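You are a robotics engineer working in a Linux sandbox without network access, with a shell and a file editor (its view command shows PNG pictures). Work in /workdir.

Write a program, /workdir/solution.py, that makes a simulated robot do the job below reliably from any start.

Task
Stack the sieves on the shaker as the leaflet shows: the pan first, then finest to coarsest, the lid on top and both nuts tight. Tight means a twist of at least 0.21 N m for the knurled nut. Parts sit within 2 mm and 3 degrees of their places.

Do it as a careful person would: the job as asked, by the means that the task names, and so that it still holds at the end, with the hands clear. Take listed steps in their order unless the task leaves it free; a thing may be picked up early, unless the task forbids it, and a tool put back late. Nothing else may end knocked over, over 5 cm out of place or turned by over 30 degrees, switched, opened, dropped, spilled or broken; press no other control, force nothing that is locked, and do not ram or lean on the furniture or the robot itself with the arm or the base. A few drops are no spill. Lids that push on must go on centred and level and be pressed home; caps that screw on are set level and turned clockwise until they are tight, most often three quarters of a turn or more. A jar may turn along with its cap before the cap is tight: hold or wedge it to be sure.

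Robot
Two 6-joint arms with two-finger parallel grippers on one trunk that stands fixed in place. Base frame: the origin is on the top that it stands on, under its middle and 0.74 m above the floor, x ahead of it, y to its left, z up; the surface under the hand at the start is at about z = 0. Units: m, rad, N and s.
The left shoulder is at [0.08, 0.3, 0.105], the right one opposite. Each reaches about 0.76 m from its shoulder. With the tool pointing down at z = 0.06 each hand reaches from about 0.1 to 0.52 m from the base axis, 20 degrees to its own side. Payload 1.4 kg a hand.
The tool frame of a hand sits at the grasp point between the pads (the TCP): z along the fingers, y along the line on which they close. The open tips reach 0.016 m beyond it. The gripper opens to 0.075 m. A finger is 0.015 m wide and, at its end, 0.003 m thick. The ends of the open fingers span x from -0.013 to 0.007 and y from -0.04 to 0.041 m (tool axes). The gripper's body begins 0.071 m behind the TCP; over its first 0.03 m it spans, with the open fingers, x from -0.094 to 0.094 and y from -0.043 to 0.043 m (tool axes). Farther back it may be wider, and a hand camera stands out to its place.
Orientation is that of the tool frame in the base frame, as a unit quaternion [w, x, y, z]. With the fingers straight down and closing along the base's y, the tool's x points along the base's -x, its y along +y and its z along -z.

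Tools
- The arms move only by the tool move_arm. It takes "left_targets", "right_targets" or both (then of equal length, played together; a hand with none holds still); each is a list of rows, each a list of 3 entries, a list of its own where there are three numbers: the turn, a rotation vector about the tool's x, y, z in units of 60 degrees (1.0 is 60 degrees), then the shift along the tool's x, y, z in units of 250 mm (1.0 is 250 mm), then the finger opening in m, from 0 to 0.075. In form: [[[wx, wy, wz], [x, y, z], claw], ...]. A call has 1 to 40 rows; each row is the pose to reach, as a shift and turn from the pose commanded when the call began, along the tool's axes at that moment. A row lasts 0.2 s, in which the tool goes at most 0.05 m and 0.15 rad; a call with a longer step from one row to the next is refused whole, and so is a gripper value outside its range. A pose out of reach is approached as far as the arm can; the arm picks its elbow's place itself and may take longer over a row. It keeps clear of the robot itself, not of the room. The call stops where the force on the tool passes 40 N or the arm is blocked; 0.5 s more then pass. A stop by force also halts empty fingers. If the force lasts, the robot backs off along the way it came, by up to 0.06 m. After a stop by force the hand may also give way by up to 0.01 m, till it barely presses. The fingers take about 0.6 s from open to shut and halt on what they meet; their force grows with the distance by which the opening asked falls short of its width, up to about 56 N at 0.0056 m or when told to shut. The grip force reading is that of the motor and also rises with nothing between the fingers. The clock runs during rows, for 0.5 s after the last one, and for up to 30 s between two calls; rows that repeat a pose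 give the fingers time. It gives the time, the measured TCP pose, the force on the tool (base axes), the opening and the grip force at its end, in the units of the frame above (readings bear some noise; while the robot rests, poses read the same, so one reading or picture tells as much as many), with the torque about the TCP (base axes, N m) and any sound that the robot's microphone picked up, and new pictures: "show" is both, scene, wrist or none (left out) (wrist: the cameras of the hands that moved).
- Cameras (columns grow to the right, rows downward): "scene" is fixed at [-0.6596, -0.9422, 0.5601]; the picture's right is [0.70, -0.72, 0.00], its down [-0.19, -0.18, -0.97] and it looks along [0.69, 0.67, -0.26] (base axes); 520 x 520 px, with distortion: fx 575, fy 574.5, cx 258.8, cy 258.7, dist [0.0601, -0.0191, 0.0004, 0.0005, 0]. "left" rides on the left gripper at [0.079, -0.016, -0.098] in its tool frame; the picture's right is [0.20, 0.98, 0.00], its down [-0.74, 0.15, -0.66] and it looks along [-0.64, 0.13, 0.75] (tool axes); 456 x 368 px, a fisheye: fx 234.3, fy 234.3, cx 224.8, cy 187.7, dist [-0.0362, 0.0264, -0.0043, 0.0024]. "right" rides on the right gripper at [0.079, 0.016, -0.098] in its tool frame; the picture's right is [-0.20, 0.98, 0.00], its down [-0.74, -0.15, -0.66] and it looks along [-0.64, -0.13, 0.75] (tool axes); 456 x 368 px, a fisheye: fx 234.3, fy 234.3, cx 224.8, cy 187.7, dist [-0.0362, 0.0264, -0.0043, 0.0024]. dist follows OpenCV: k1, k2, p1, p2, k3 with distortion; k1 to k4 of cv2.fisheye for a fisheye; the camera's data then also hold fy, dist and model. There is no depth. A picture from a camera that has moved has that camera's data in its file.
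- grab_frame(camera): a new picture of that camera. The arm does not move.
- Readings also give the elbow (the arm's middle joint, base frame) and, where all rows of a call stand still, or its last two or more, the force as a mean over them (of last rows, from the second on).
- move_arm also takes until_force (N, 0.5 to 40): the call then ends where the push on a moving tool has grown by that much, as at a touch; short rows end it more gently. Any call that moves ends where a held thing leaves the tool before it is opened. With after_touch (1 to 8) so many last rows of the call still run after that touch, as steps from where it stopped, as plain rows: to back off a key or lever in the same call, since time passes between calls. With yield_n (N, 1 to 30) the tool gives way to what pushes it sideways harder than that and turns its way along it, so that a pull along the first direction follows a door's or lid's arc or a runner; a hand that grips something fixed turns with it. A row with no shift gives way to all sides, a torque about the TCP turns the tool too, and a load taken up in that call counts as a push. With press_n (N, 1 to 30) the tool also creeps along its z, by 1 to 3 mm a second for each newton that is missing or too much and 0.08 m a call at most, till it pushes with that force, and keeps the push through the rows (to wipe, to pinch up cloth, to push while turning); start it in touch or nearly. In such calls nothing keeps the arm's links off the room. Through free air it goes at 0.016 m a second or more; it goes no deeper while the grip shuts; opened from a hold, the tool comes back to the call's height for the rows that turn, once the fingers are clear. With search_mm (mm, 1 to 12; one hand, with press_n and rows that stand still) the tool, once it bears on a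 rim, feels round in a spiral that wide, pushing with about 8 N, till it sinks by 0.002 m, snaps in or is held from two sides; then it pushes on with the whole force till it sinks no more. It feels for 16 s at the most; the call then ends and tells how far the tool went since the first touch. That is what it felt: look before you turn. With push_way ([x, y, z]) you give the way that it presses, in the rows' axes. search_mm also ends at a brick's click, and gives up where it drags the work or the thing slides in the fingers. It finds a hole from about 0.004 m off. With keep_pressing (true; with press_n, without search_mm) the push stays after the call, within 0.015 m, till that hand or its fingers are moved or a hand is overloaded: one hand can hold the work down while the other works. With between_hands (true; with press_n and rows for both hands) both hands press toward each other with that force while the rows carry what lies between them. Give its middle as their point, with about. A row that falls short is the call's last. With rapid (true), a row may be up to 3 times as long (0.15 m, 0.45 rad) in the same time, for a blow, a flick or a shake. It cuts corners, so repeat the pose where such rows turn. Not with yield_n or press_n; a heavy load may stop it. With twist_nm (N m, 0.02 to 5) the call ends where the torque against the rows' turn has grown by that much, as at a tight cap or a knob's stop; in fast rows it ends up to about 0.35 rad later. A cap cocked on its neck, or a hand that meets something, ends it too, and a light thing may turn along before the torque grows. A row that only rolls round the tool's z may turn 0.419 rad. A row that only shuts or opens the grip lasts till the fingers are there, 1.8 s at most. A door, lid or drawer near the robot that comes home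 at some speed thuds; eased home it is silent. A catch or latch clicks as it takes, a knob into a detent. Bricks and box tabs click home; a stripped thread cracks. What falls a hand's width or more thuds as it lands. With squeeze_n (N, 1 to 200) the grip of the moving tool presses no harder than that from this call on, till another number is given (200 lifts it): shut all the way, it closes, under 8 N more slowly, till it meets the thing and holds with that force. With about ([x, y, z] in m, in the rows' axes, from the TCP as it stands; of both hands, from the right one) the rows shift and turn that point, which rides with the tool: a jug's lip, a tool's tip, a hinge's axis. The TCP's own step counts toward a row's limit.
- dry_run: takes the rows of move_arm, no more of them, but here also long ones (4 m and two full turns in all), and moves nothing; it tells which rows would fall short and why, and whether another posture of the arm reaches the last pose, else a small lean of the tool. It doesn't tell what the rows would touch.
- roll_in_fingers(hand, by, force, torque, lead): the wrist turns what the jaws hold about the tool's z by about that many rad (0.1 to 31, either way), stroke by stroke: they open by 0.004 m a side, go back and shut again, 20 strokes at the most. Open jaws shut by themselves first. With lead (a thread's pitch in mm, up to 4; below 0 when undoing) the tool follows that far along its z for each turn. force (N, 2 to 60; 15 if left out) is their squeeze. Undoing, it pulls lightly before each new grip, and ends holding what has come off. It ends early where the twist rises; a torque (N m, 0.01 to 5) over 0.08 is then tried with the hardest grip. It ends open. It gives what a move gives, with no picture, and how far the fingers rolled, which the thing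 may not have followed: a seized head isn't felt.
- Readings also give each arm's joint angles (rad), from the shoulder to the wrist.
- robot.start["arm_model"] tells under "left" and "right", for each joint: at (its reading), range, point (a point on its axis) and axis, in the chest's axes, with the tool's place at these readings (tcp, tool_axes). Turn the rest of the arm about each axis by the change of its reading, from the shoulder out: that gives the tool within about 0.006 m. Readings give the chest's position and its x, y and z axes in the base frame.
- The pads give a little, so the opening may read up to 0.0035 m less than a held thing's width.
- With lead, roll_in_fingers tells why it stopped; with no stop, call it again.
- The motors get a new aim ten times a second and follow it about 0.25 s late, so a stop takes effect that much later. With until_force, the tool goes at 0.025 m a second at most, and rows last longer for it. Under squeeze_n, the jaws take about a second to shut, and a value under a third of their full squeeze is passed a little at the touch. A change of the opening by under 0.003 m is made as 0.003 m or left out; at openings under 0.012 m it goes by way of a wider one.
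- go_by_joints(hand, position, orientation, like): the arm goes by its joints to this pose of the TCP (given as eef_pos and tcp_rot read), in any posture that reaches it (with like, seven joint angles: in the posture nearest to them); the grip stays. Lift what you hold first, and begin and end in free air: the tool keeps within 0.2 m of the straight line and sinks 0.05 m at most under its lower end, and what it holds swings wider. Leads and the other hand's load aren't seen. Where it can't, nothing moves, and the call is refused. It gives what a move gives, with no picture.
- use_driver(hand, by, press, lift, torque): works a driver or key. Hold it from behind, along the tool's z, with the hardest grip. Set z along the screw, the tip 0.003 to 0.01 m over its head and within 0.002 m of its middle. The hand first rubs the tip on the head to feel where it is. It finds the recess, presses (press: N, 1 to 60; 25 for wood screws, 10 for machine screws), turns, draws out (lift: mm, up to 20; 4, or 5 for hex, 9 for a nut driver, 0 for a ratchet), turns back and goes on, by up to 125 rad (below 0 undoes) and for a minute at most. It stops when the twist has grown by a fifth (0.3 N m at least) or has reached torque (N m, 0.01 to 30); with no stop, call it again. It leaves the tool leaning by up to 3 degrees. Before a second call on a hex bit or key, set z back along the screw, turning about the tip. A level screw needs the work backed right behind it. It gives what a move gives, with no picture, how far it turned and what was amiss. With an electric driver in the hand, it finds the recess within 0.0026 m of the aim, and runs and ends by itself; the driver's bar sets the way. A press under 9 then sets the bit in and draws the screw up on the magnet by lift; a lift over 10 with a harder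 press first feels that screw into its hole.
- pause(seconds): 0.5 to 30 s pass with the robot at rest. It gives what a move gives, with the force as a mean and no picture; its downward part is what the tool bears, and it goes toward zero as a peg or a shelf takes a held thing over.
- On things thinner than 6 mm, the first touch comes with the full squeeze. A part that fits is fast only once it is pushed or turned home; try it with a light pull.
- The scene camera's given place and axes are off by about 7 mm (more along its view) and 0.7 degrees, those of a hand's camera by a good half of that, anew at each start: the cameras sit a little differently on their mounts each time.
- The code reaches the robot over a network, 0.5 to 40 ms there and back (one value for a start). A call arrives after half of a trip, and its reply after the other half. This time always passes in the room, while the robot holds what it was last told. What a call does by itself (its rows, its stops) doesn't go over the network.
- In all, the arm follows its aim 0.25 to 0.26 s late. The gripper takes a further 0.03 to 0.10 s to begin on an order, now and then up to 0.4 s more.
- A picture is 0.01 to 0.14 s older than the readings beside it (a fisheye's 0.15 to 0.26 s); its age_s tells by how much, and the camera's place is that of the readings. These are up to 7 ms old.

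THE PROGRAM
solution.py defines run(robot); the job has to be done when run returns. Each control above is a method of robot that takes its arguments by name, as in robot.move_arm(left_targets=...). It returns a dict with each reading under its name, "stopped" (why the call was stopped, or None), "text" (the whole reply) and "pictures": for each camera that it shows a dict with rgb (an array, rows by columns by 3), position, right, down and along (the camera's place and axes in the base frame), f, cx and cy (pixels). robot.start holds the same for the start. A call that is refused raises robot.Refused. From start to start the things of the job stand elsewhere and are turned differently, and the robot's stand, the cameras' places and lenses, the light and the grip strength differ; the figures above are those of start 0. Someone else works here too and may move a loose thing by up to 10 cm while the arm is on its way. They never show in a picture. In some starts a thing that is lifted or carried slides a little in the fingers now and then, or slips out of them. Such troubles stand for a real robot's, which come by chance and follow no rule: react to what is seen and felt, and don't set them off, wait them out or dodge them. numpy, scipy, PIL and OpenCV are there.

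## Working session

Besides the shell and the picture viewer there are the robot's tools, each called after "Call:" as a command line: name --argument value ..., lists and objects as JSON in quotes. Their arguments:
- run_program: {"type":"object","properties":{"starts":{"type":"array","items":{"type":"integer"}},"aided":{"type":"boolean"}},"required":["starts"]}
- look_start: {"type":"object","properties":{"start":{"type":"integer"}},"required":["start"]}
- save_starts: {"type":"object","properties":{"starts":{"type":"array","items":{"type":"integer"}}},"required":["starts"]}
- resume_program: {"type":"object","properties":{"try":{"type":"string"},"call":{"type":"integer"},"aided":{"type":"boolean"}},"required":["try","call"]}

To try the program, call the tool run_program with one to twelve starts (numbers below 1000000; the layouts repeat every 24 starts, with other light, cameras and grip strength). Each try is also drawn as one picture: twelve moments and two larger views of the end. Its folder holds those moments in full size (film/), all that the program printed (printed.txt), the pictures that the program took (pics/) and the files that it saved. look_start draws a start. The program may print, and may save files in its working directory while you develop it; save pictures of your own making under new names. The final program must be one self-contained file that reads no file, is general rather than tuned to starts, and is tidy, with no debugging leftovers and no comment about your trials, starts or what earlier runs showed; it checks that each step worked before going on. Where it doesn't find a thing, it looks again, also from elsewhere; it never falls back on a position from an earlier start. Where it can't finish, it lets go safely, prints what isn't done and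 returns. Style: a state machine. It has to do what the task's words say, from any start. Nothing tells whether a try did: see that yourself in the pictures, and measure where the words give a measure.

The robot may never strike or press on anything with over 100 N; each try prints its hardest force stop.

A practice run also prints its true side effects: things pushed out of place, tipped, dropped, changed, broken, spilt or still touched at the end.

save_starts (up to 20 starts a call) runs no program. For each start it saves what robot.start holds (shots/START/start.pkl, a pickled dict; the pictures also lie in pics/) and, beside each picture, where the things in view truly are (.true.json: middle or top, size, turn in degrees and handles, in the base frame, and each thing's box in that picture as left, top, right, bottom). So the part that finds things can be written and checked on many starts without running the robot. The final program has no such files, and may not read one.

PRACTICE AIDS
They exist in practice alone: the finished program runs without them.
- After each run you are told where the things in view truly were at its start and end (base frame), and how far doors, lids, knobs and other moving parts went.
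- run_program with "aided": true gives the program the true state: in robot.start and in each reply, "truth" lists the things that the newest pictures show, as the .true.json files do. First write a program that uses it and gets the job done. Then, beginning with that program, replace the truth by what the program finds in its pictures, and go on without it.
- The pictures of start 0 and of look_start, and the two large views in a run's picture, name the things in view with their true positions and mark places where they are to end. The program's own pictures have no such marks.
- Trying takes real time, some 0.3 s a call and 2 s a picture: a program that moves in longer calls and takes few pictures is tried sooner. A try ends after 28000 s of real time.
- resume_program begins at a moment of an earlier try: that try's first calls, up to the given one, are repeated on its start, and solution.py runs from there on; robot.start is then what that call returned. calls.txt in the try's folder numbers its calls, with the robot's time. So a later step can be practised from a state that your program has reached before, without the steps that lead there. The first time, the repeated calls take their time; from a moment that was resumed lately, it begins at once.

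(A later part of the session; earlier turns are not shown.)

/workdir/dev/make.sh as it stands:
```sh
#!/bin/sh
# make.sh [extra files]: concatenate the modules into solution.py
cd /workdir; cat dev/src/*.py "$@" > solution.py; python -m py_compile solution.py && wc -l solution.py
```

Call:
run_program --starts '[124,2211,1012,1119,2055,2079,3,17,15,6,0,2]' --aided true

```text
start 124: the program ran to its end; ended at 50 s after 23 calls; force stops 0; side effects: none; picture: runs/047_start124/film.png
truly, at the start (base frame, m): sieve pan middle [0.168, -0.097, 0.017], turned 109.0 degrees; blue sieve middle [0.309, 0.394, 0.017], turned -56.0 degrees; green sieve middle [0.149, 0.13, 0.017], turned 102.0 degrees; yellow sieve middle [0.478, 0.401, 0.017], turned 99.0 degrees; red sieve middle [0.191, 0.568, 0.017], turned -112.0 degrees; black sieve middle [0.538, 0.22, 0.017], turned -121.0 degrees; clamp lid middle [0.422, -0.118, 0.019], turned 180.0 degrees; knurled nut middle [0.156, 0.253, 0.008], turned 82.0 degrees; knurled nut middle [0.298, 0.499, 0.008], turned 179.0 degrees; leaflet middle [0.667, 0.54, 0.133], turned -90.0 degrees
truly, at the end (base frame, m): sieve pan middle [0.168, -0.097, 0.017], turned 109.0 degrees; blue sieve middle [0.309, 0.394, 0.017], turned -56.0 degrees; green sieve middle [0.149, 0.13, 0.017], turned 102.0 degrees; yellow sieve middle [0.478, 0.401, 0.017], turned 99.0 degrees; red sieve middle [0.191, 0.568, 0.017], turned -112.0 degrees; black sieve middle [0.538, 0.22, 0.017], turned -121.0 degrees; clamp lid middle [0.422, -0.118, 0.019], turned 180.0 degrees; knurled nut middle [0.156, 0.253, 0.008], turned 82.0 degrees; knurled nut middle [0.298, 0.499, 0.008], turned 179.0 degrees
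left at [0.46 0.29 0.31 0.04 0.9 ] miss mm [-0. -0.  0.] deg 0.3 force [1.2, 0.7, 1.2]
left at [ 0.23  0.3   0.31 -0.    0.91] miss mm [ 1. -1. -2.] deg 0.7 force [0.5, -1.9, 1.1]
left at [0.23 0.3  0.15 0.   0.07] miss mm [-2. -1. -1.] deg 0.8 force [0.1, 0.8, 0.8]
right at [ 0.23 -0.3   0.15  0.    0.06] miss mm [ 2. -0. -1.] deg 0.2 force [0.7, 0.9, 1.8]
missing [] shaker [0.3751 0.2081]

start 2211: the program ran to its end; ended at 31 s after 15 calls; force stops 0; side effects: none; picture: runs/047_start2211/film.png
truly, at the start (base frame, m): sieve pan middle [0.131, -0.126, 0.017], turned 30.0 degrees; blue sieve middle [0.243, 0.364, 0.017], turned -145.0 degrees; green sieve middle [0.32, 0.015, 0.017], turned -111.0 degrees; yellow sieve middle [0.43, 0.599, 0.017], turned -171.0 degrees; red sieve middle [0.183, 0.603, 0.017], turned 127.0 degrees; black sieve middle [0.434, 0.449, 0.017], turned 90.0 degrees; clamp lid middle [0.512, -0.049, 0.019], turned -168.0 degrees; knurled nut middle [0.181, 0.128, 0.008], turned 104.0 degrees; knurled nut middle [0.121, 0.03, 0.008], turned 151.0 degrees; leaflet middle [0.664, 0.585, 0.133], turned -91.0 degrees
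truly, at the end (base frame, m): sieve pan middle [0.131, -0.126, 0.017], turned 30.0 degrees; blue sieve middle [0.243, 0.364, 0.017], turned -145.0 degrees; green sieve middle [0.32, 0.015, 0.017], turned -111.0 degrees; yellow sieve middle [0.43, 0.599, 0.017], turned -171.0 degrees; red sieve middle [0.183, 0.603, 0.017], turned 127.0 degrees; black sieve middle [0.434, 0.449, 0.017], turned 90.0 degrees; clamp lid middle [0.512, -0.049, 0.019], turned -168.0 degrees; knurled nut middle [0.181, 0.128, 0.008], turned 104.0 degrees; knurled nut middle [0.121, 0.03, 0.008], turned 151.0 degrees
left at [0.47 0.28 0.31 0.12 0.9 ] miss mm [ 2. -0. -2.] deg 0.2 force [1.7, 0.3, 2.2]
left at [0.23 0.3  0.31 0.   0.91] miss mm [ 1.  0. -1.] deg 0.7 force [0.1, -1.0, 1.1]
left at [0.23 0.3  0.15 0.   0.07] miss mm [-1.  0.  1.] deg 0.5 force [-0.4, 0.6, 1.3]
right at [ 0.23 -0.3   0.15  0.    0.06] miss mm [ 1.  0. -1.] deg 0.3 force [0.6, 0.1, 1.7]
missing [] shaker [0.3787 0.2091]

start 1012: the program ran to its end; ended at 1174 s after 471 calls; force stops 0; side effects: none; picture: runs/047_start1012/film.png
truly, at the start (base frame, m): sieve pan middle [0.168, -0.097, 0.017], turned 109.0 degrees; blue sieve middle [0.309, 0.394, 0.017], turned -56.0 degrees; green sieve middle [0.149, 0.13, 0.017], turned 102.0 degrees; yellow sieve middle [0.478, 0.401, 0.017], turned 99.0 degrees; red sieve middle [0.191, 0.568, 0.017], turned -112.0 degrees; black sieve middle [0.538, 0.22, 0.017], turned -121.0 degrees; clamp lid middle [0.422, -0.118, 0.019], turned 180.0 degrees; knurled nut middle [0.156, 0.253, 0.008], turned 82.0 degrees; knurled nut middle [0.298, 0.499, 0.008], turned 179.0 degrees; leaflet middle [0.667, 0.54, 0.133], turned -90.0 degrees
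truly, at the end (base frame, m): sieve pan middle [0.368, 0.21, 0.064], turned 160.0 degrees; blue sieve middle [0.369, 0.211, 0.09], turned -165.0 degrees; green sieve middle [0.368, 0.21, 0.116], turned -110.0 degrees; yellow sieve middle [0.368, 0.21, 0.142], turned 60.0 degrees; red sieve middle [0.368, 0.21, 0.168], turned 83.0 degrees; black sieve middle [0.368, 0.21, 0.194], turned -87.0 degrees; clamp lid middle [0.367, 0.21, 0.224], turned -90.0 degrees; knurled nut middle [0.368, 0.28, 0.234], turned -13.0 degrees; knurled nut middle [0.368, 0.14, 0.235], turned 72.0 degrees
  0.14  0.28 -0.52  0.71] miss mm [-0.  0.  0.] deg 0.1 force [0.8, -0.6, 1.1]
left at [ 0.37  0.14  0.3  -0.52  0.69] miss mm [ 0. -1. -1.] deg 0.3 force [-2.1, 0.9, -0.9]
The first nut is in its place.
left at [0.18 0.42 0.15 0.8  0.07] miss mm [-2. -2.  0.] deg 0.5 force [0.4, -0.5, 0.9]
right at [0.17 0.25 0.1  2.18 0.82] miss mm [-1.  0. -6.] deg 0.8 force [-2.2, -4.2, -0.6]
right at [0.17 0.25 0.05 2.18 0.83] miss mm [-0. -2. -4.] deg 0.7 force [0.2, 0.4, 0.7]
right at [0.17 0.25 0.09 2.18 0.83] miss mm [-0. -1.  2.] deg 0.2 force [0.7, 0.1, -1.7]
right at [0.22 0.24 0.09 1.14 0.83] miss mm [-0. -2.  1.] deg 0.4 force [1.3, 2.1, -1.1]
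right at [0.22 0.24 0.04 1.13 0.89] miss mm [-0. -1. -5.] deg 0.7 force [0.4, -0.1, 0.5]
right at [0.22 0.23 0.09 1.13 0.92] miss mm [ 0. -0.  5.] deg 0.5 force [-0.7, -0.1, -1.6]
right at [ 0.18 -0.42  0.15 -0.8   0.06] miss mm [-0. -1.  0.] deg 0.3 force [-1.5, 0.7, -0.3]
left at [ 0.22  0.25  0.09 -1.39  0.71] miss mm [-1. -2. -0.] deg 0.6 force [1.2, 1.7, 0.3]
left at [ 0.22  0.25  0.04 -1.4   0.71] miss mm [-2.  0.  0.] deg 0.3 force [-0.1, 1.8, 1.1]
left at [ 0.22  0.25  0.09 -1.4   0.7 ] miss mm [ 1. -0.  0.] deg 0.4 force [0.3, 0.4, -2.1]
left at [ 0.34  0.28  0.29 -0.09  0.7 ] miss mm [ 1.  0. -1.] deg 0.2 force [-0.7, -0.1, -2.4]
left at [ 0.34  0.28  0.29 -0.09  0.69] miss mm [ 1. -0. -1.] deg 0.2 force [-0.4, -0.2, -1.7]
left at [ 0.37  0.28  0.29 -0.08  0.7 ] miss mm [ 0.  0. -0.] deg 0.3 force [-1.5, -1.2, -2.5]
left at [ 0.37  0.28  0.27 -0.09  0.71] miss mm [-1.  1.  0.] deg 0.2 force [2.0, 0.9, 0.8]
left at [ 0.37  0.28  0.3  -0.09  0.7 ] miss mm [ 1.  0. -1.] deg 0.2 force [-1.8, 0.4, -2.7]
The second nut is in its place.
left at [0.37 0.14 0.28 0.26 0.82] miss mm [ 0.  0. -1.] deg 0.1 force [-1.0, 2.3, -2.6]
left at [0.37 0.14 0.29 0.26 0.82] miss mm [ 0. -1. -0.] deg 0.1 force [-1.1, 1.4, -2.1]
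left at [0.37 0.27 0.28 0.61 0.81] miss mm [ 1.  2. -0.] deg 0.4 force [0.3, -0.4, 0.6]
left at [0.37 0.28 0.28 0.65 0.81] miss mm [-0. -0.  0.] deg 0.1 force [-1.3, 1.0, -1.7]
left at [0.37 0.14 0.27 0.18 0.82] miss mm [-0.  0.  0.] deg 0.4 force [-1.2, 0.6, -0.7]
left at [0.37 0.14 0.29 0.2  0.82] miss mm [ 0. -0. -1.] deg 0.5 force [-1.5, 1.6, -2.0]
left at [0.37 0.28 0.27 0.61 0.82] miss mm [-1.  0.  0.] deg 0.2 force [1.6, -1.5, 1.3]
left at [0.37 0.28 0.28 0.66 0.82] miss mm [-0. -0.  0.] deg 0.3 force [-1.7, 1.0, -2.6]
left at [0.18 0.42 0.15 0.8  0.05] miss mm [1. 2. 0.] deg 0.4 force [0.3, -0.3, 1.2]

start 1119: the program ran to its end; ended at 43 s after 17 calls; force stops 0; side effects: none; picture: runs/047_start1119/film.png
truly, at the start (base frame, m): sieve pan middle [0.237, -0.051, 0.017], turned 95.0 degrees; blue sieve middle [0.131, 0.462, 0.017], turned 83.0 degrees; green sieve middle [0.294, 0.113, 0.017], turned 5.0 degrees; yellow sieve middle [0.411, 0.534, 0.017], turned 11.0 degrees; red sieve middle [0.176, 0.621, 0.017], turned -120.0 degrees; black sieve middle [0.529, 0.354, 0.017], turned 180.0 degrees; clamp lid middle [0.459, 0.08, 0.019], turned -101.0 degrees; knurled nut middle [0.21, 0.203, 0.008], turned -179.0 degrees
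truly, at the end (base frame, m): sieve pan middle [0.237, -0.051, 0.017], turned 95.0 degrees; blue sieve middle [0.131, 0.462, 0.017], turned 83.0 degrees; green sieve middle [0.294, 0.113, 0.017], turned 5.0 degrees; yellow sieve middle [0.411, 0.534, 0.017], turned 11.0 degrees; red sieve middle [0.176, 0.621, 0.017], turned -120.0 degrees; black sieve middle [0.529, 0.354, 0.017], turned 180.0 degrees; clamp lid middle [0.459, 0.08, 0.019], turned -101.0 degrees; knurled nut middle [0.175, 0.312, 0.008], turned 168.0 degrees; knurled nut middle [0.21, 0.203, 0.008], turned -179.0 degrees
left at [0.48 0.26 0.31 0.15 0.9 ] miss mm [0. 1. 2.] deg 0.6 force [0.7, 0.8, -0.7]
left at [0.23 0.3  0.31 0.   0.91] miss mm [-1. -2. -2.] deg 1.0 force [0.5, -0.5, 0.5]
left at [ 0.23  0.3   0.15 -0.    0.07] miss mm [-0.  0. -1.] deg 0.5 force [0.4, -0.1, 1.3]
right at [ 0.23 -0.3   0.15 -0.    0.06] miss mm [ 2.  1. -1.] deg 0.3 force [1.4, 0.1, 1.9]
missing [] shaker [0.3734 0.3099]

start 2055: the program ran to its end; ended at 24 s after 11 calls; force stops 0; side effects: none; picture: runs/047_start2055/film.png
truly, at the start (base frame, m): sieve pan middle [0.237, -0.051, 0.017], turned 95.0 degrees; blue sieve middle [0.131, 0.462, 0.017], turned 83.0 degrees; green sieve middle [0.294, 0.113, 0.017], turned 5.0 degrees; yellow sieve middle [0.411, 0.534, 0.017], turned 11.0 degrees; red sieve middle [0.176, 0.621, 0.017], turned -120.0 degrees; black sieve middle [0.529, 0.354, 0.017], turned 180.0 degrees; clamp lid middle [0.459, 0.08, 0.019], turned -101.0 degrees; knurled nut middle [0.175, 0.312, 0.008], turned 168.0 degrees; knurled nut middle [0.21, 0.203, 0.008], turned -179.0 degrees
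truly, at the end (base frame, m): sieve pan middle [0.237, -0.051, 0.017], turned 95.0 degrees; blue sieve middle [0.131, 0.462, 0.017], turned 83.0 degrees; green sieve middle [0.294, 0.113, 0.017], turned 5.0 degrees; yellow sieve middle [0.411, 0.534, 0.017], turned 11.0 degrees; red sieve middle [0.176, 0.621, 0.017], turned -120.0 degrees; black sieve middle [0.529, 0.354, 0.017], turned 180.0 degrees; clamp lid middle [0.459, 0.08, 0.019], turned -101.0 degrees; knurled nut middle [0.175, 0.312, 0.008], turned 168.0 degrees; knurled nut middle [0.21, 0.203, 0.008], turned -179.0 degrees
left at [0.47 0.26 0.31 0.14 0.9 ] miss mm [ 1. -0.  0.] deg 0.4 force [0.4, 1.0, -0.6]
left at [0.23 0.3  0.31 0.   0.91] miss mm [ 2. -0. -3.] deg 0.9 force [0.2, -0.9, 1.4]
left at [ 0.23  0.3   0.15 -0.01  0.07] miss mm [-1. -1. -1.] deg 0.9 force [-0.9, 0.2, 0.7]
right at [ 0.23 -0.3   0.15  0.    0.06] miss mm [ 1. -0. -1.] deg 0.2 force [1.6, 1.3, 1.1]
missing [] shaker [0.3696 0.3092]

start 2079: the program ran to its end; ended at 29 s after 11 calls; force stops 0; side effects: none; picture: runs/047_start2079/film.png
truly, at the start (base frame, m): sieve pan middle [0.237, -0.051, 0.017], turned 95.0 degrees; blue sieve middle [0.131, 0.462, 0.017], turned 83.0 degrees; green sieve middle [0.294, 0.113, 0.017], turned 5.0 degrees; yellow sieve middle [0.411, 0.534, 0.017], turned 11.0 degrees; red sieve middle [0.176, 0.621, 0.017], turned -120.0 degrees; black sieve middle [0.529, 0.354, 0.017], turned 180.0 degrees; clamp lid middle [0.459, 0.08, 0.019], turned -101.0 degrees; knurled nut middle [0.175, 0.312, 0.008], turned 168.0 degrees; knurled nut middle [0.21, 0.203, 0.008], turned -179.0 degrees; leaflet middle [0.656, 0.695, 0.133], turned -90.0 degrees
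truly, at the end (base frame, m): sieve pan middle [0.237, -0.051, 0.017], turned 95.0 degrees; blue sieve middle [0.131, 0.462, 0.017], turned 83.0 degrees; green sieve middle [0.294, 0.113, 0.017], turned 5.0 degrees; yellow sieve middle [0.411, 0.534, 0.017], turned 11.0 degrees; red sieve middle [0.176, 0.621, 0.017], turned -120.0 degrees; black sieve middle [0.529, 0.354, 0.017], turned 180.0 degrees; clamp lid middle [0.459, 0.08, 0.019], turned -101.0 degrees; knurled nut middle [0.175, 0.312, 0.008], turned 168.0 degrees; knurled nut middle [0.21, 0.203, 0.008], turned -179.0 degrees
left at [ 0.51  0.38  0.31 -0.26  0.91] miss mm [-2. -1. -1.] deg 0.6 force [-0.5, -0.4, -0.8]
left at [ 0.23  0.3   0.31 -0.    0.92] miss mm [ 2. -1. -0.] deg 0.4 force [-0.7, 1.5, 0.0]
left at [ 0.23  0.3   0.15 -0.    0.07] miss mm [-0. -0.  0.] deg 0.6 force [0.0, 0.7, 0.4]
right at [ 0.23 -0.3   0.15 -0.    0.06] miss mm [ 1. -1. -2.] deg 0.1 force [1.3, 1.5, 2.3]
missing [] shaker [0.3707 0.3087]

start 3: the program ran to its end; ended at 32 s after 15 calls; force stops 0; side effects: none; picture: runs/047_start3/film.png
truly, at the start (base frame, m): sieve pan middle [0.131, -0.126, 0.017], turned 30.0 degrees; blue sieve middle [0.243, 0.364, 0.017], turned -145.0 degrees; green sieve middle [0.32, 0.015, 0.017], turned -111.0 degrees; yellow sieve middle [0.43, 0.599, 0.017], turned -171.0 degrees; red sieve middle [0.183, 0.603, 0.017], turned 127.0 degrees; black sieve middle [0.434, 0.449, 0.017], turned 90.0 degrees; clamp lid middle [0.512, -0.049, 0.019], turned -168.0 degrees; knurled nut middle [0.181, 0.128, 0.008], turned 104.0 degrees; knurled nut middle [0.121, 0.03, 0.008], turned 151.0 degrees; leaflet middle [0.664, 0.585, 0.133], turned -91.0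 degrees
truly, at the end (base frame, m): sieve pan middle [0.131, -0.126, 0.017], turned 30.0 degrees; blue sieve middle [0.243, 0.364, 0.017], turned -145.0 degrees; green sieve middle [0.32, 0.015, 0.017], turned -111.0 degrees; red sieve middle [0.183, 0.603, 0.017], turned 127.0 degrees; clamp lid middle [0.512, -0.049, 0.019], turned -168.0 degrees; knurled nut middle [0.181, 0.128, 0.008], turned 104.0 degrees; knurled nut middle [0.121, 0.03, 0.008], turned 151.0 degrees
left at [ 0.45  0.29  0.31 -0.01  0.9 ] miss mm [-0. -1. -2.] deg 0.3 force [2.3, -0.6, 1.9]
left at [ 0.23  0.3   0.31 -0.    0.91] miss mm [ 1. -1. -3.] deg 0.7 force [1.4, -0.3, 0.7]
left at [0.23 0.3  0.15 0.   0.07] miss mm [-1.  1. -0.] deg 0.6 force [0.9, -0.9, 1.2]
right at [ 0.23 -0.3   0.15  0.    0.06] miss mm [ 1.  0. -1.] deg 0.3 force [1.5, 0.0, 1.4]
missing [] shaker [0.3763 0.207 ]

start 17: the program ran to its end; ended at 48 s after 23 calls; force stops 0; side effects: none; picture: runs/047_start17/film.png
truly, at the start (base frame, m): sieve pan middle [0.337, -0.008, 0.017], turned 93.0 degrees; blue sieve middle [0.533, 0.254, 0.017], turned 123.0 degrees; green sieve middle [0.142, 0.123, 0.017], turned 9.0 degrees; yellow sieve middle [0.43, 0.489, 0.017], turned -16.0 degrees; red sieve middle [0.273, 0.388, 0.017], turned -106.0 degrees; black sieve middle [0.114, 0.535, 0.017], turned 165.0 degrees; clamp lid middle [0.518, -0.066, 0.019], turned -140.0 degrees; knurled nut middle [0.203, 0.277, 0.008], turned 87.0 degrees; knurled nut middle [0.257, 0.292, 0.008], turned 14.0 degrees; leaflet middle [0.666, 0.556, 0.133], turned -90.0 degrees
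truly, at the end (base frame, m): sieve pan middle [0.337, -0.008, 0.017], turned 93.0 degrees; blue sieve middle [0.533, 0.254, 0.017], turned 123.0 degrees; green sieve middle [0.142, 0.123, 0.017], turned 9.0 degrees; yellow sieve middle [0.43, 0.489, 0.017], turned -16.0 degrees; red sieve middle [0.273, 0.388, 0.017], turned -106.0 degrees; black sieve middle [0.114, 0.535, 0.017], turned 165.0 degrees; clamp lid middle [0.518, -0.066, 0.019], turned -140.0 degrees; knurled nut middle [0.203, 0.277, 0.008], turned 87.0 degrees; knurled nut middle [0.257, 0.292, 0.008], turned 14.0 degrees
left at [0.44 0.22 0.31 0.03 0.9 ] miss mm [ 1.  1. -2.] deg 0.2 force [2.0, 1.3, 0.6]
left at [ 0.23  0.3   0.32 -0.    0.92] miss mm [ 2. -1. -4.] deg 1.0 force [0.7, -1.0, 0.4]
left at [ 0.23  0.3   0.15 -0.    0.07] miss mm [-0.  0. -1.] deg 0.6 force [-0.6, 0.6, 0.4]
right at [ 0.23 -0.3   0.15 -0.    0.06] miss mm [ 1.  0. -1.] deg 0.3 force [1.7, 0.3, 0.9]
missing [] shaker [0.3767 0.2135]

start 15: the program ran to its end; ended at 23 s after 11 calls; force stops 0; side effects: none; picture: runs/047_start15/film.png
truly, at the start (base frame, m): sieve pan middle [0.237, -0.051, 0.017], turned 95.0 degrees; blue sieve middle [0.131, 0.462, 0.017], turned 83.0 degrees; green sieve middle [0.294, 0.113, 0.017], turned 5.0 degrees; yellow sieve middle [0.411, 0.534, 0.017], turned 11.0 degrees; red sieve middle [0.176, 0.621, 0.017], turned -120.0 degrees; black sieve middle [0.529, 0.354, 0.017], turned 180.0 degrees; clamp lid middle [0.459, 0.08, 0.019], turned -101.0 degrees; knurled nut middle [0.21, 0.203, 0.008], turned -179.0 degrees
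truly, at the end (base frame, m): sieve pan middle [0.237, -0.051, 0.017], turned 95.0 degrees; blue sieve middle [0.131, 0.462, 0.017], turned 83.0 degrees; green sieve middle [0.294, 0.113, 0.017], turned 5.0 degrees; yellow sieve middle [0.411, 0.534, 0.017], turned 11.0 degrees; red sieve middle [0.176, 0.621, 0.017], turned -120.0 degrees; black sieve middle [0.529, 0.354, 0.017], turned 180.0 degrees; clamp lid middle [0.459, 0.08, 0.019], turned -101.0 degrees; knurled nut middle [0.175, 0.312, 0.008], turned 168.0 degrees; knurled nut middle [0.21, 0.203, 0.008], turned -179.0 degrees
left at [0.45 0.3  0.31 0.   0.9 ] miss mm [ 1.  0. -1.] deg 0.5 force [2.8, 0.7, 2.4]
left at [0.23 0.3  0.31 0.   0.92] miss mm [-0.  0. -4.] deg 1.0 force [0.9, 1.0, 1.2]
left at [0.23 0.3  0.15 0.01 0.07] miss mm [-1. -2. -0.] deg 0.8 force [-0.3, -0.7, 1.2]
right at [ 0.23 -0.3   0.15 -0.    0.06] miss mm [ 0.  2. -1.] deg 0.2 force [1.0, 0.6, 1.1]
missing [] shaker [0.3731 0.3139]

start 6: the program ran to its end; ended at 40 s after 15 calls; force stops 0; side effects: none; picture: runs/047_start6/film.png
truly, at the start (base frame, m): sieve pan middle [0.35, -0.613, 0.017], turned 113.0 degrees; blue sieve middle [0.118, -0.141, 0.017], turned 154.0 degrees; green sieve middle [0.211, -0.367, 0.017], turned 115.0 degrees; yellow sieve middle [0.442, 0.189, 0.017], turned 156.0 degrees; red sieve middle [0.256, 0.18, 0.017], turned -164.0 degrees; black sieve middle [0.422, 0.028, 0.017], turned -173.0 degrees; clamp lid middle [0.539, -0.434, 0.019], turned 175.0 degrees; knurled nut middle [0.42, -0.36, 0.008], turned 74.0 degrees; knurled nut middle [0.192, 0.046, 0.008], turned -147.0 degrees; leaflet middle [0.669, 0.153, 0.133], turned -90.0 degrees
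truly, at the end (base frame, m): sieve pan middle [0.35, -0.613, 0.017], turned 113.0 degrees; blue sieve middle [0.118, -0.141, 0.017], turned 154.0 degrees; green sieve middle [0.211, -0.367, 0.017], turned 115.0 degrees; yellow sieve middle [0.442, 0.189, 0.017], turned 156.0 degrees; red sieve middle [0.256, 0.18, 0.017], turned -164.0 degrees; black sieve middle [0.422, 0.028, 0.017], turned -173.0 degrees; clamp lid middle [0.539, -0.434, 0.019], turned 175.0 degrees; knurled nut middle [0.42, -0.36, 0.008], turned 74.0 degrees; knurled nut middle [0.192, 0.046, 0.008], turned -147.0 degrees
left at [0.44 0.3  0.31 0.01 0.9 ] miss mm [ 0. -0. -2.] deg 0.4 force [0.5, 0.1, 1.7]
left at [ 0.23  0.3   0.32 -0.    0.91] miss mm [ 2.  0. -3.] deg 0.9 force [1.0, -0.7, 0.6]
left at [ 0.23  0.3   0.15 -0.    0.07] miss mm [ 0. -0. -0.] deg 0.9 force [-1.3, -0.3, 0.3]
right at [ 0.23 -0.3   0.15 -0.    0.06] miss mm [ 1.  1. -1.] deg 0.2 force [-1.1, -0.6, -1.7]
missing [] shaker [ 0.3662 -0.1855]

start 0: the program ran to its end; ended at 28 s after 11 calls; force stops 0; side effects: none; picture: runs/047_start0/film.png
truly, at the start (base frame, m): sieve pan middle [0.405, -0.407, 0.017], turned 177.0 degrees; blue sieve middle [0.236, 0.183, 0.017], turned -61.0 degrees; green sieve middle [0.299, -0.246, 0.017], turned -84.0 degrees; yellow sieve middle [0.392, 0.381, 0.017], turned -91.0 degrees; red sieve middle [0.248, 0.393, 0.017], turned -2.0 degrees; black sieve middle [0.432, 0.231, 0.017], turned -131.0 degrees; clamp lid middle [0.486, -0.186, 0.019], turned 100.0 degrees; knurled nut middle [0.3, -0.147, 0.008], turned -75.0 degrees; knurled nut middle [0.25, 0.032, 0.008], turned -48.0 degrees; leaflet middle [0.67, 0.312, 0.133], turned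 -90.0 degrees
truly, at the end (base frame, m): sieve pan middle [0.405, -0.407, 0.017], turned 177.0 degrees; blue sieve middle [0.236, 0.183, 0.017], turned -61.0 degrees; green sieve middle [0.299, -0.246, 0.017], turned -84.0 degrees; yellow sieve middle [0.392, 0.381, 0.017], turned -91.0 degrees; red sieve middle [0.248, 0.393, 0.017], turned -2.0 degrees; black sieve middle [0.432, 0.231, 0.017], turned -131.0 degrees; clamp lid middle [0.486, -0.186, 0.019], turned 100.0 degrees; knurled nut middle [0.3, -0.147, 0.008], turned -75.0 degrees; knurled nut middle [0.25, 0.032, 0.008], turned -48.0 degrees; leaflet middle [0.67, 0.312, 0.133], turned -90.0 degrees
left at [0.45 0.29 0.31 0.   0.9 ] miss mm [ 2. -0. -1.] deg 0.1 force [0.9, -0.7, 2.1]
left at [0.23 0.3  0.31 0.   0.91] miss mm [ 2. -1. -2.] deg 0.7 force [0.4, -1.4, 0.9]
left at [ 0.23  0.3   0.15 -0.    0.07] miss mm [-2.  1. -0.] deg 0.9 force [0.5, 1.1, 1.0]
right at [ 0.23 -0.3   0.15 -0.    0.07] miss mm [-0.  1. -1.] deg 0.5 force [1.5, 0.7, 1.4]
missing [] shaker [0.3756 0.0069]

start 2: the program ran to its end; ended at 35 s after 15 calls; force stops 0; side effects: none; picture: runs/047_start2/film.png
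truly, at the start (base frame, m): sieve pan middle [0.283, -0.223, 0.017], turned 88.0 degrees; blue sieve middle [0.247, 0.308, 0.017], turned 36.0 degrees; green sieve middle [0.175, -0.077, 0.017], turned -99.0 degrees; yellow sieve middle [0.424, 0.52, 0.017], turned -48.0 degrees; red sieve middle [0.176, 0.475, 0.017], turned 98.0 degrees; black sieve middle [0.445, 0.3, 0.017], turned 102.0 degrees; clamp lid middle [0.451, -0.062, 0.019], turned -160.0 degrees; knurled nut middle [0.104, 0.073, 0.008], turned 116.0 degrees; knurled nut middle [0.493, 0.134, 0.008], turned 170.0 degrees; leaflet middle [0.624, 0.459, 0.133], turned -90.0 degrees
truly, at the end (base frame, m): sieve pan middle [0.283, -0.223, 0.017], turned 88.0 degrees; blue sieve middle [0.247, 0.308, 0.017], turned 36.0 degrees; green sieve middle [0.175, -0.077, 0.017], turned -99.0 degrees; yellow sieve middle [0.424, 0.52, 0.017], turned -48.0 degrees; red sieve middle [0.176, 0.475, 0.017], turned 98.0 degrees; black sieve middle [0.445, 0.3, 0.017], turned 102.0 degrees; clamp lid middle [0.451, -0.062, 0.019], turned -160.0 degrees; knurled nut middle [0.104, 0.073, 0.008], turned 116.0 degrees; knurled nut middle [0.493, 0.134, 0.008], turned 170.0 degrees
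left at [0.45 0.3  0.31 0.01 0.9 ] miss mm [ 0.  1. -2.] deg 0.2 force [2.4, 0.0, 2.3]
left at [0.23 0.3  0.31 0.   0.91] miss mm [ 2.  1. -1.] deg 0.5 force [-0.5, 1.0, 0.8]
left at [0.23 0.3  0.15 0.   0.07] miss mm [-1. -0. -1.] deg 0.5 force [-0.2, 0.4, 1.4]
right at [ 0.23 -0.3   0.15 -0.    0.06] miss mm [ 1.  1. -1.] deg 0.2 force [1.9, 1.3, 1.0]
missing [] shaker [0.3207 0.112 ]
```

```bash
cd /workdir && head -12 runs/047_start1012/printed.txt; grep -n Setback runs/047_start1012/printed.txt; head -14 runs/047_start1012/calls.txt
```

```text
Setback in draw_back: the arm fell short.
left at [ 0.34  0.33  0.24 -0.23  0.33] miss mm [-1.  1.  2.] deg 0.7 force [1.6, -0.9, 1.0]
right at [ 0.18 -0.42  0.15 -0.8   0.06] miss mm [ 1. -2. -1.] deg 0.1 force [1.9, -1.2, 0.5]
left at [0.31 0.33 0.17 0.12 0.37] miss mm [ 0. -0.  1.] deg 0.4 force [2.4, -0.2, 1.5]
left at [0.24 0.36 0.16 0.35 0.18] miss mm [ 0.  1. -0.] deg 0.2 force [1.9, -0.1, 1.2]
left at [0.29 0.32 0.16 1.25 0.18] miss mm [ 1. -0. -1.] deg 0.2 force [-1.4, -0.1, -1.2]
left at [0.19 0.41 0.15 0.68 0.06] miss mm [-0.  2. -1.] deg 0.3 force [1.4, -0.1, 1.0]
left at [ 0.24  0.43  0.16 -0.55  0.18] miss mm [ 1.  0. -1.] deg 0.3 force [-1.1, -1.0, -0.6]
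left at [ 0.18  0.11  0.17 -1.    0.35] miss mm [0. 1. 0.] deg 0.4 force [-0.4, 1.1, -1.6]
left at [ 0.13 -0.08  0.1  -1.91  0.63] miss mm [-0.  1. -2.] deg 0.6 force [0.0, 2.3, -0.4]
left at [ 0.13 -0.08  0.06 -1.92  0.63] miss mm [-1.  2. -4.] deg 0.9 force [-0.2, 0.4, 0.7]
left at [ 0.13 -0.08  0.1  -1.92  0.61] miss mm [ 2. -2.  3.] deg 0.6 force [-0.4, -0.7, -2.7]
1:Setback in draw_back: the arm fell short.
1 7.5 s go_by_joints
2 8.8 s move_arm
3 10.9 s move_arm
4 11.0 s grab_frame
5 15.0 s move_arm
6 15.1 s grab_frame
7 17.9 s move_arm
8 18.7 s go_by_joints
9 18.7 s grab_frame
10 22.0 s move_arm
11 22.1 s grab_frame
12 25.9 s move_arm
13 25.9 s grab_frame
14 29.1 s move_arm
```

```bash
cd /workdir && ./dev/make.sh && cp solution.py dev/final_c.py && rm -rf dev/src_c && cp -r dev/src dev/src_c && awk 'length>120' solution.py | wc -l; diff dev/final_b.py dev/final_c.py
```

```text
2288 solution.py
0
1387a1388,1394
>     def climb(self, height, tilt):
>         """Take the camera straight up to a height, while the fingers swing out and away from it to this tilt."""
>         pivot = shift(camera_mount(self.side)[:3, 3])
>         up, out = max(height - (self.tool @ pivot)[2, 3], 0.02), tilt - stance_of(self.tool)[4]
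>         self.sweep(np.array([rise(share * up) @ self.tool @ pivot @ turn(Y, -share * out) @ inverse(pivot)
>                              for share in np.linspace(0, 1, 13)]), 0.08)
> 
1915c1922
<         """Bring both hands in towards the robot, with the fingers narrow where they start close to the rods."""
---
>         """Bring both hands in towards the robot; one that may be among the shaker's rods comes back over them."""
1917c1924,1926
<             if not self.is_clear(side, self.arm.tool, 0.03):
---
>             home = sight(side, 0.2, 0)
>             seen_clear = 'shaker' not in self.eyes.lost and self.is_clear(side, self.arm.tool, 0.03)
>             if not seen_clear and self.arm.tool[X, 3] > home[X] + 0.05:
1919c1928,1931
<             self.go(sight(side, 0.2, 0))
---
>                 self.arm.climb(ROD_TOP + 0.06, 0.9)
>                 top = stance_of(self.arm.tool)
>                 self.arm.travel([top, np.r_[home[:2], top[2], home[3], top[4]]])
>             self.go(home)
```

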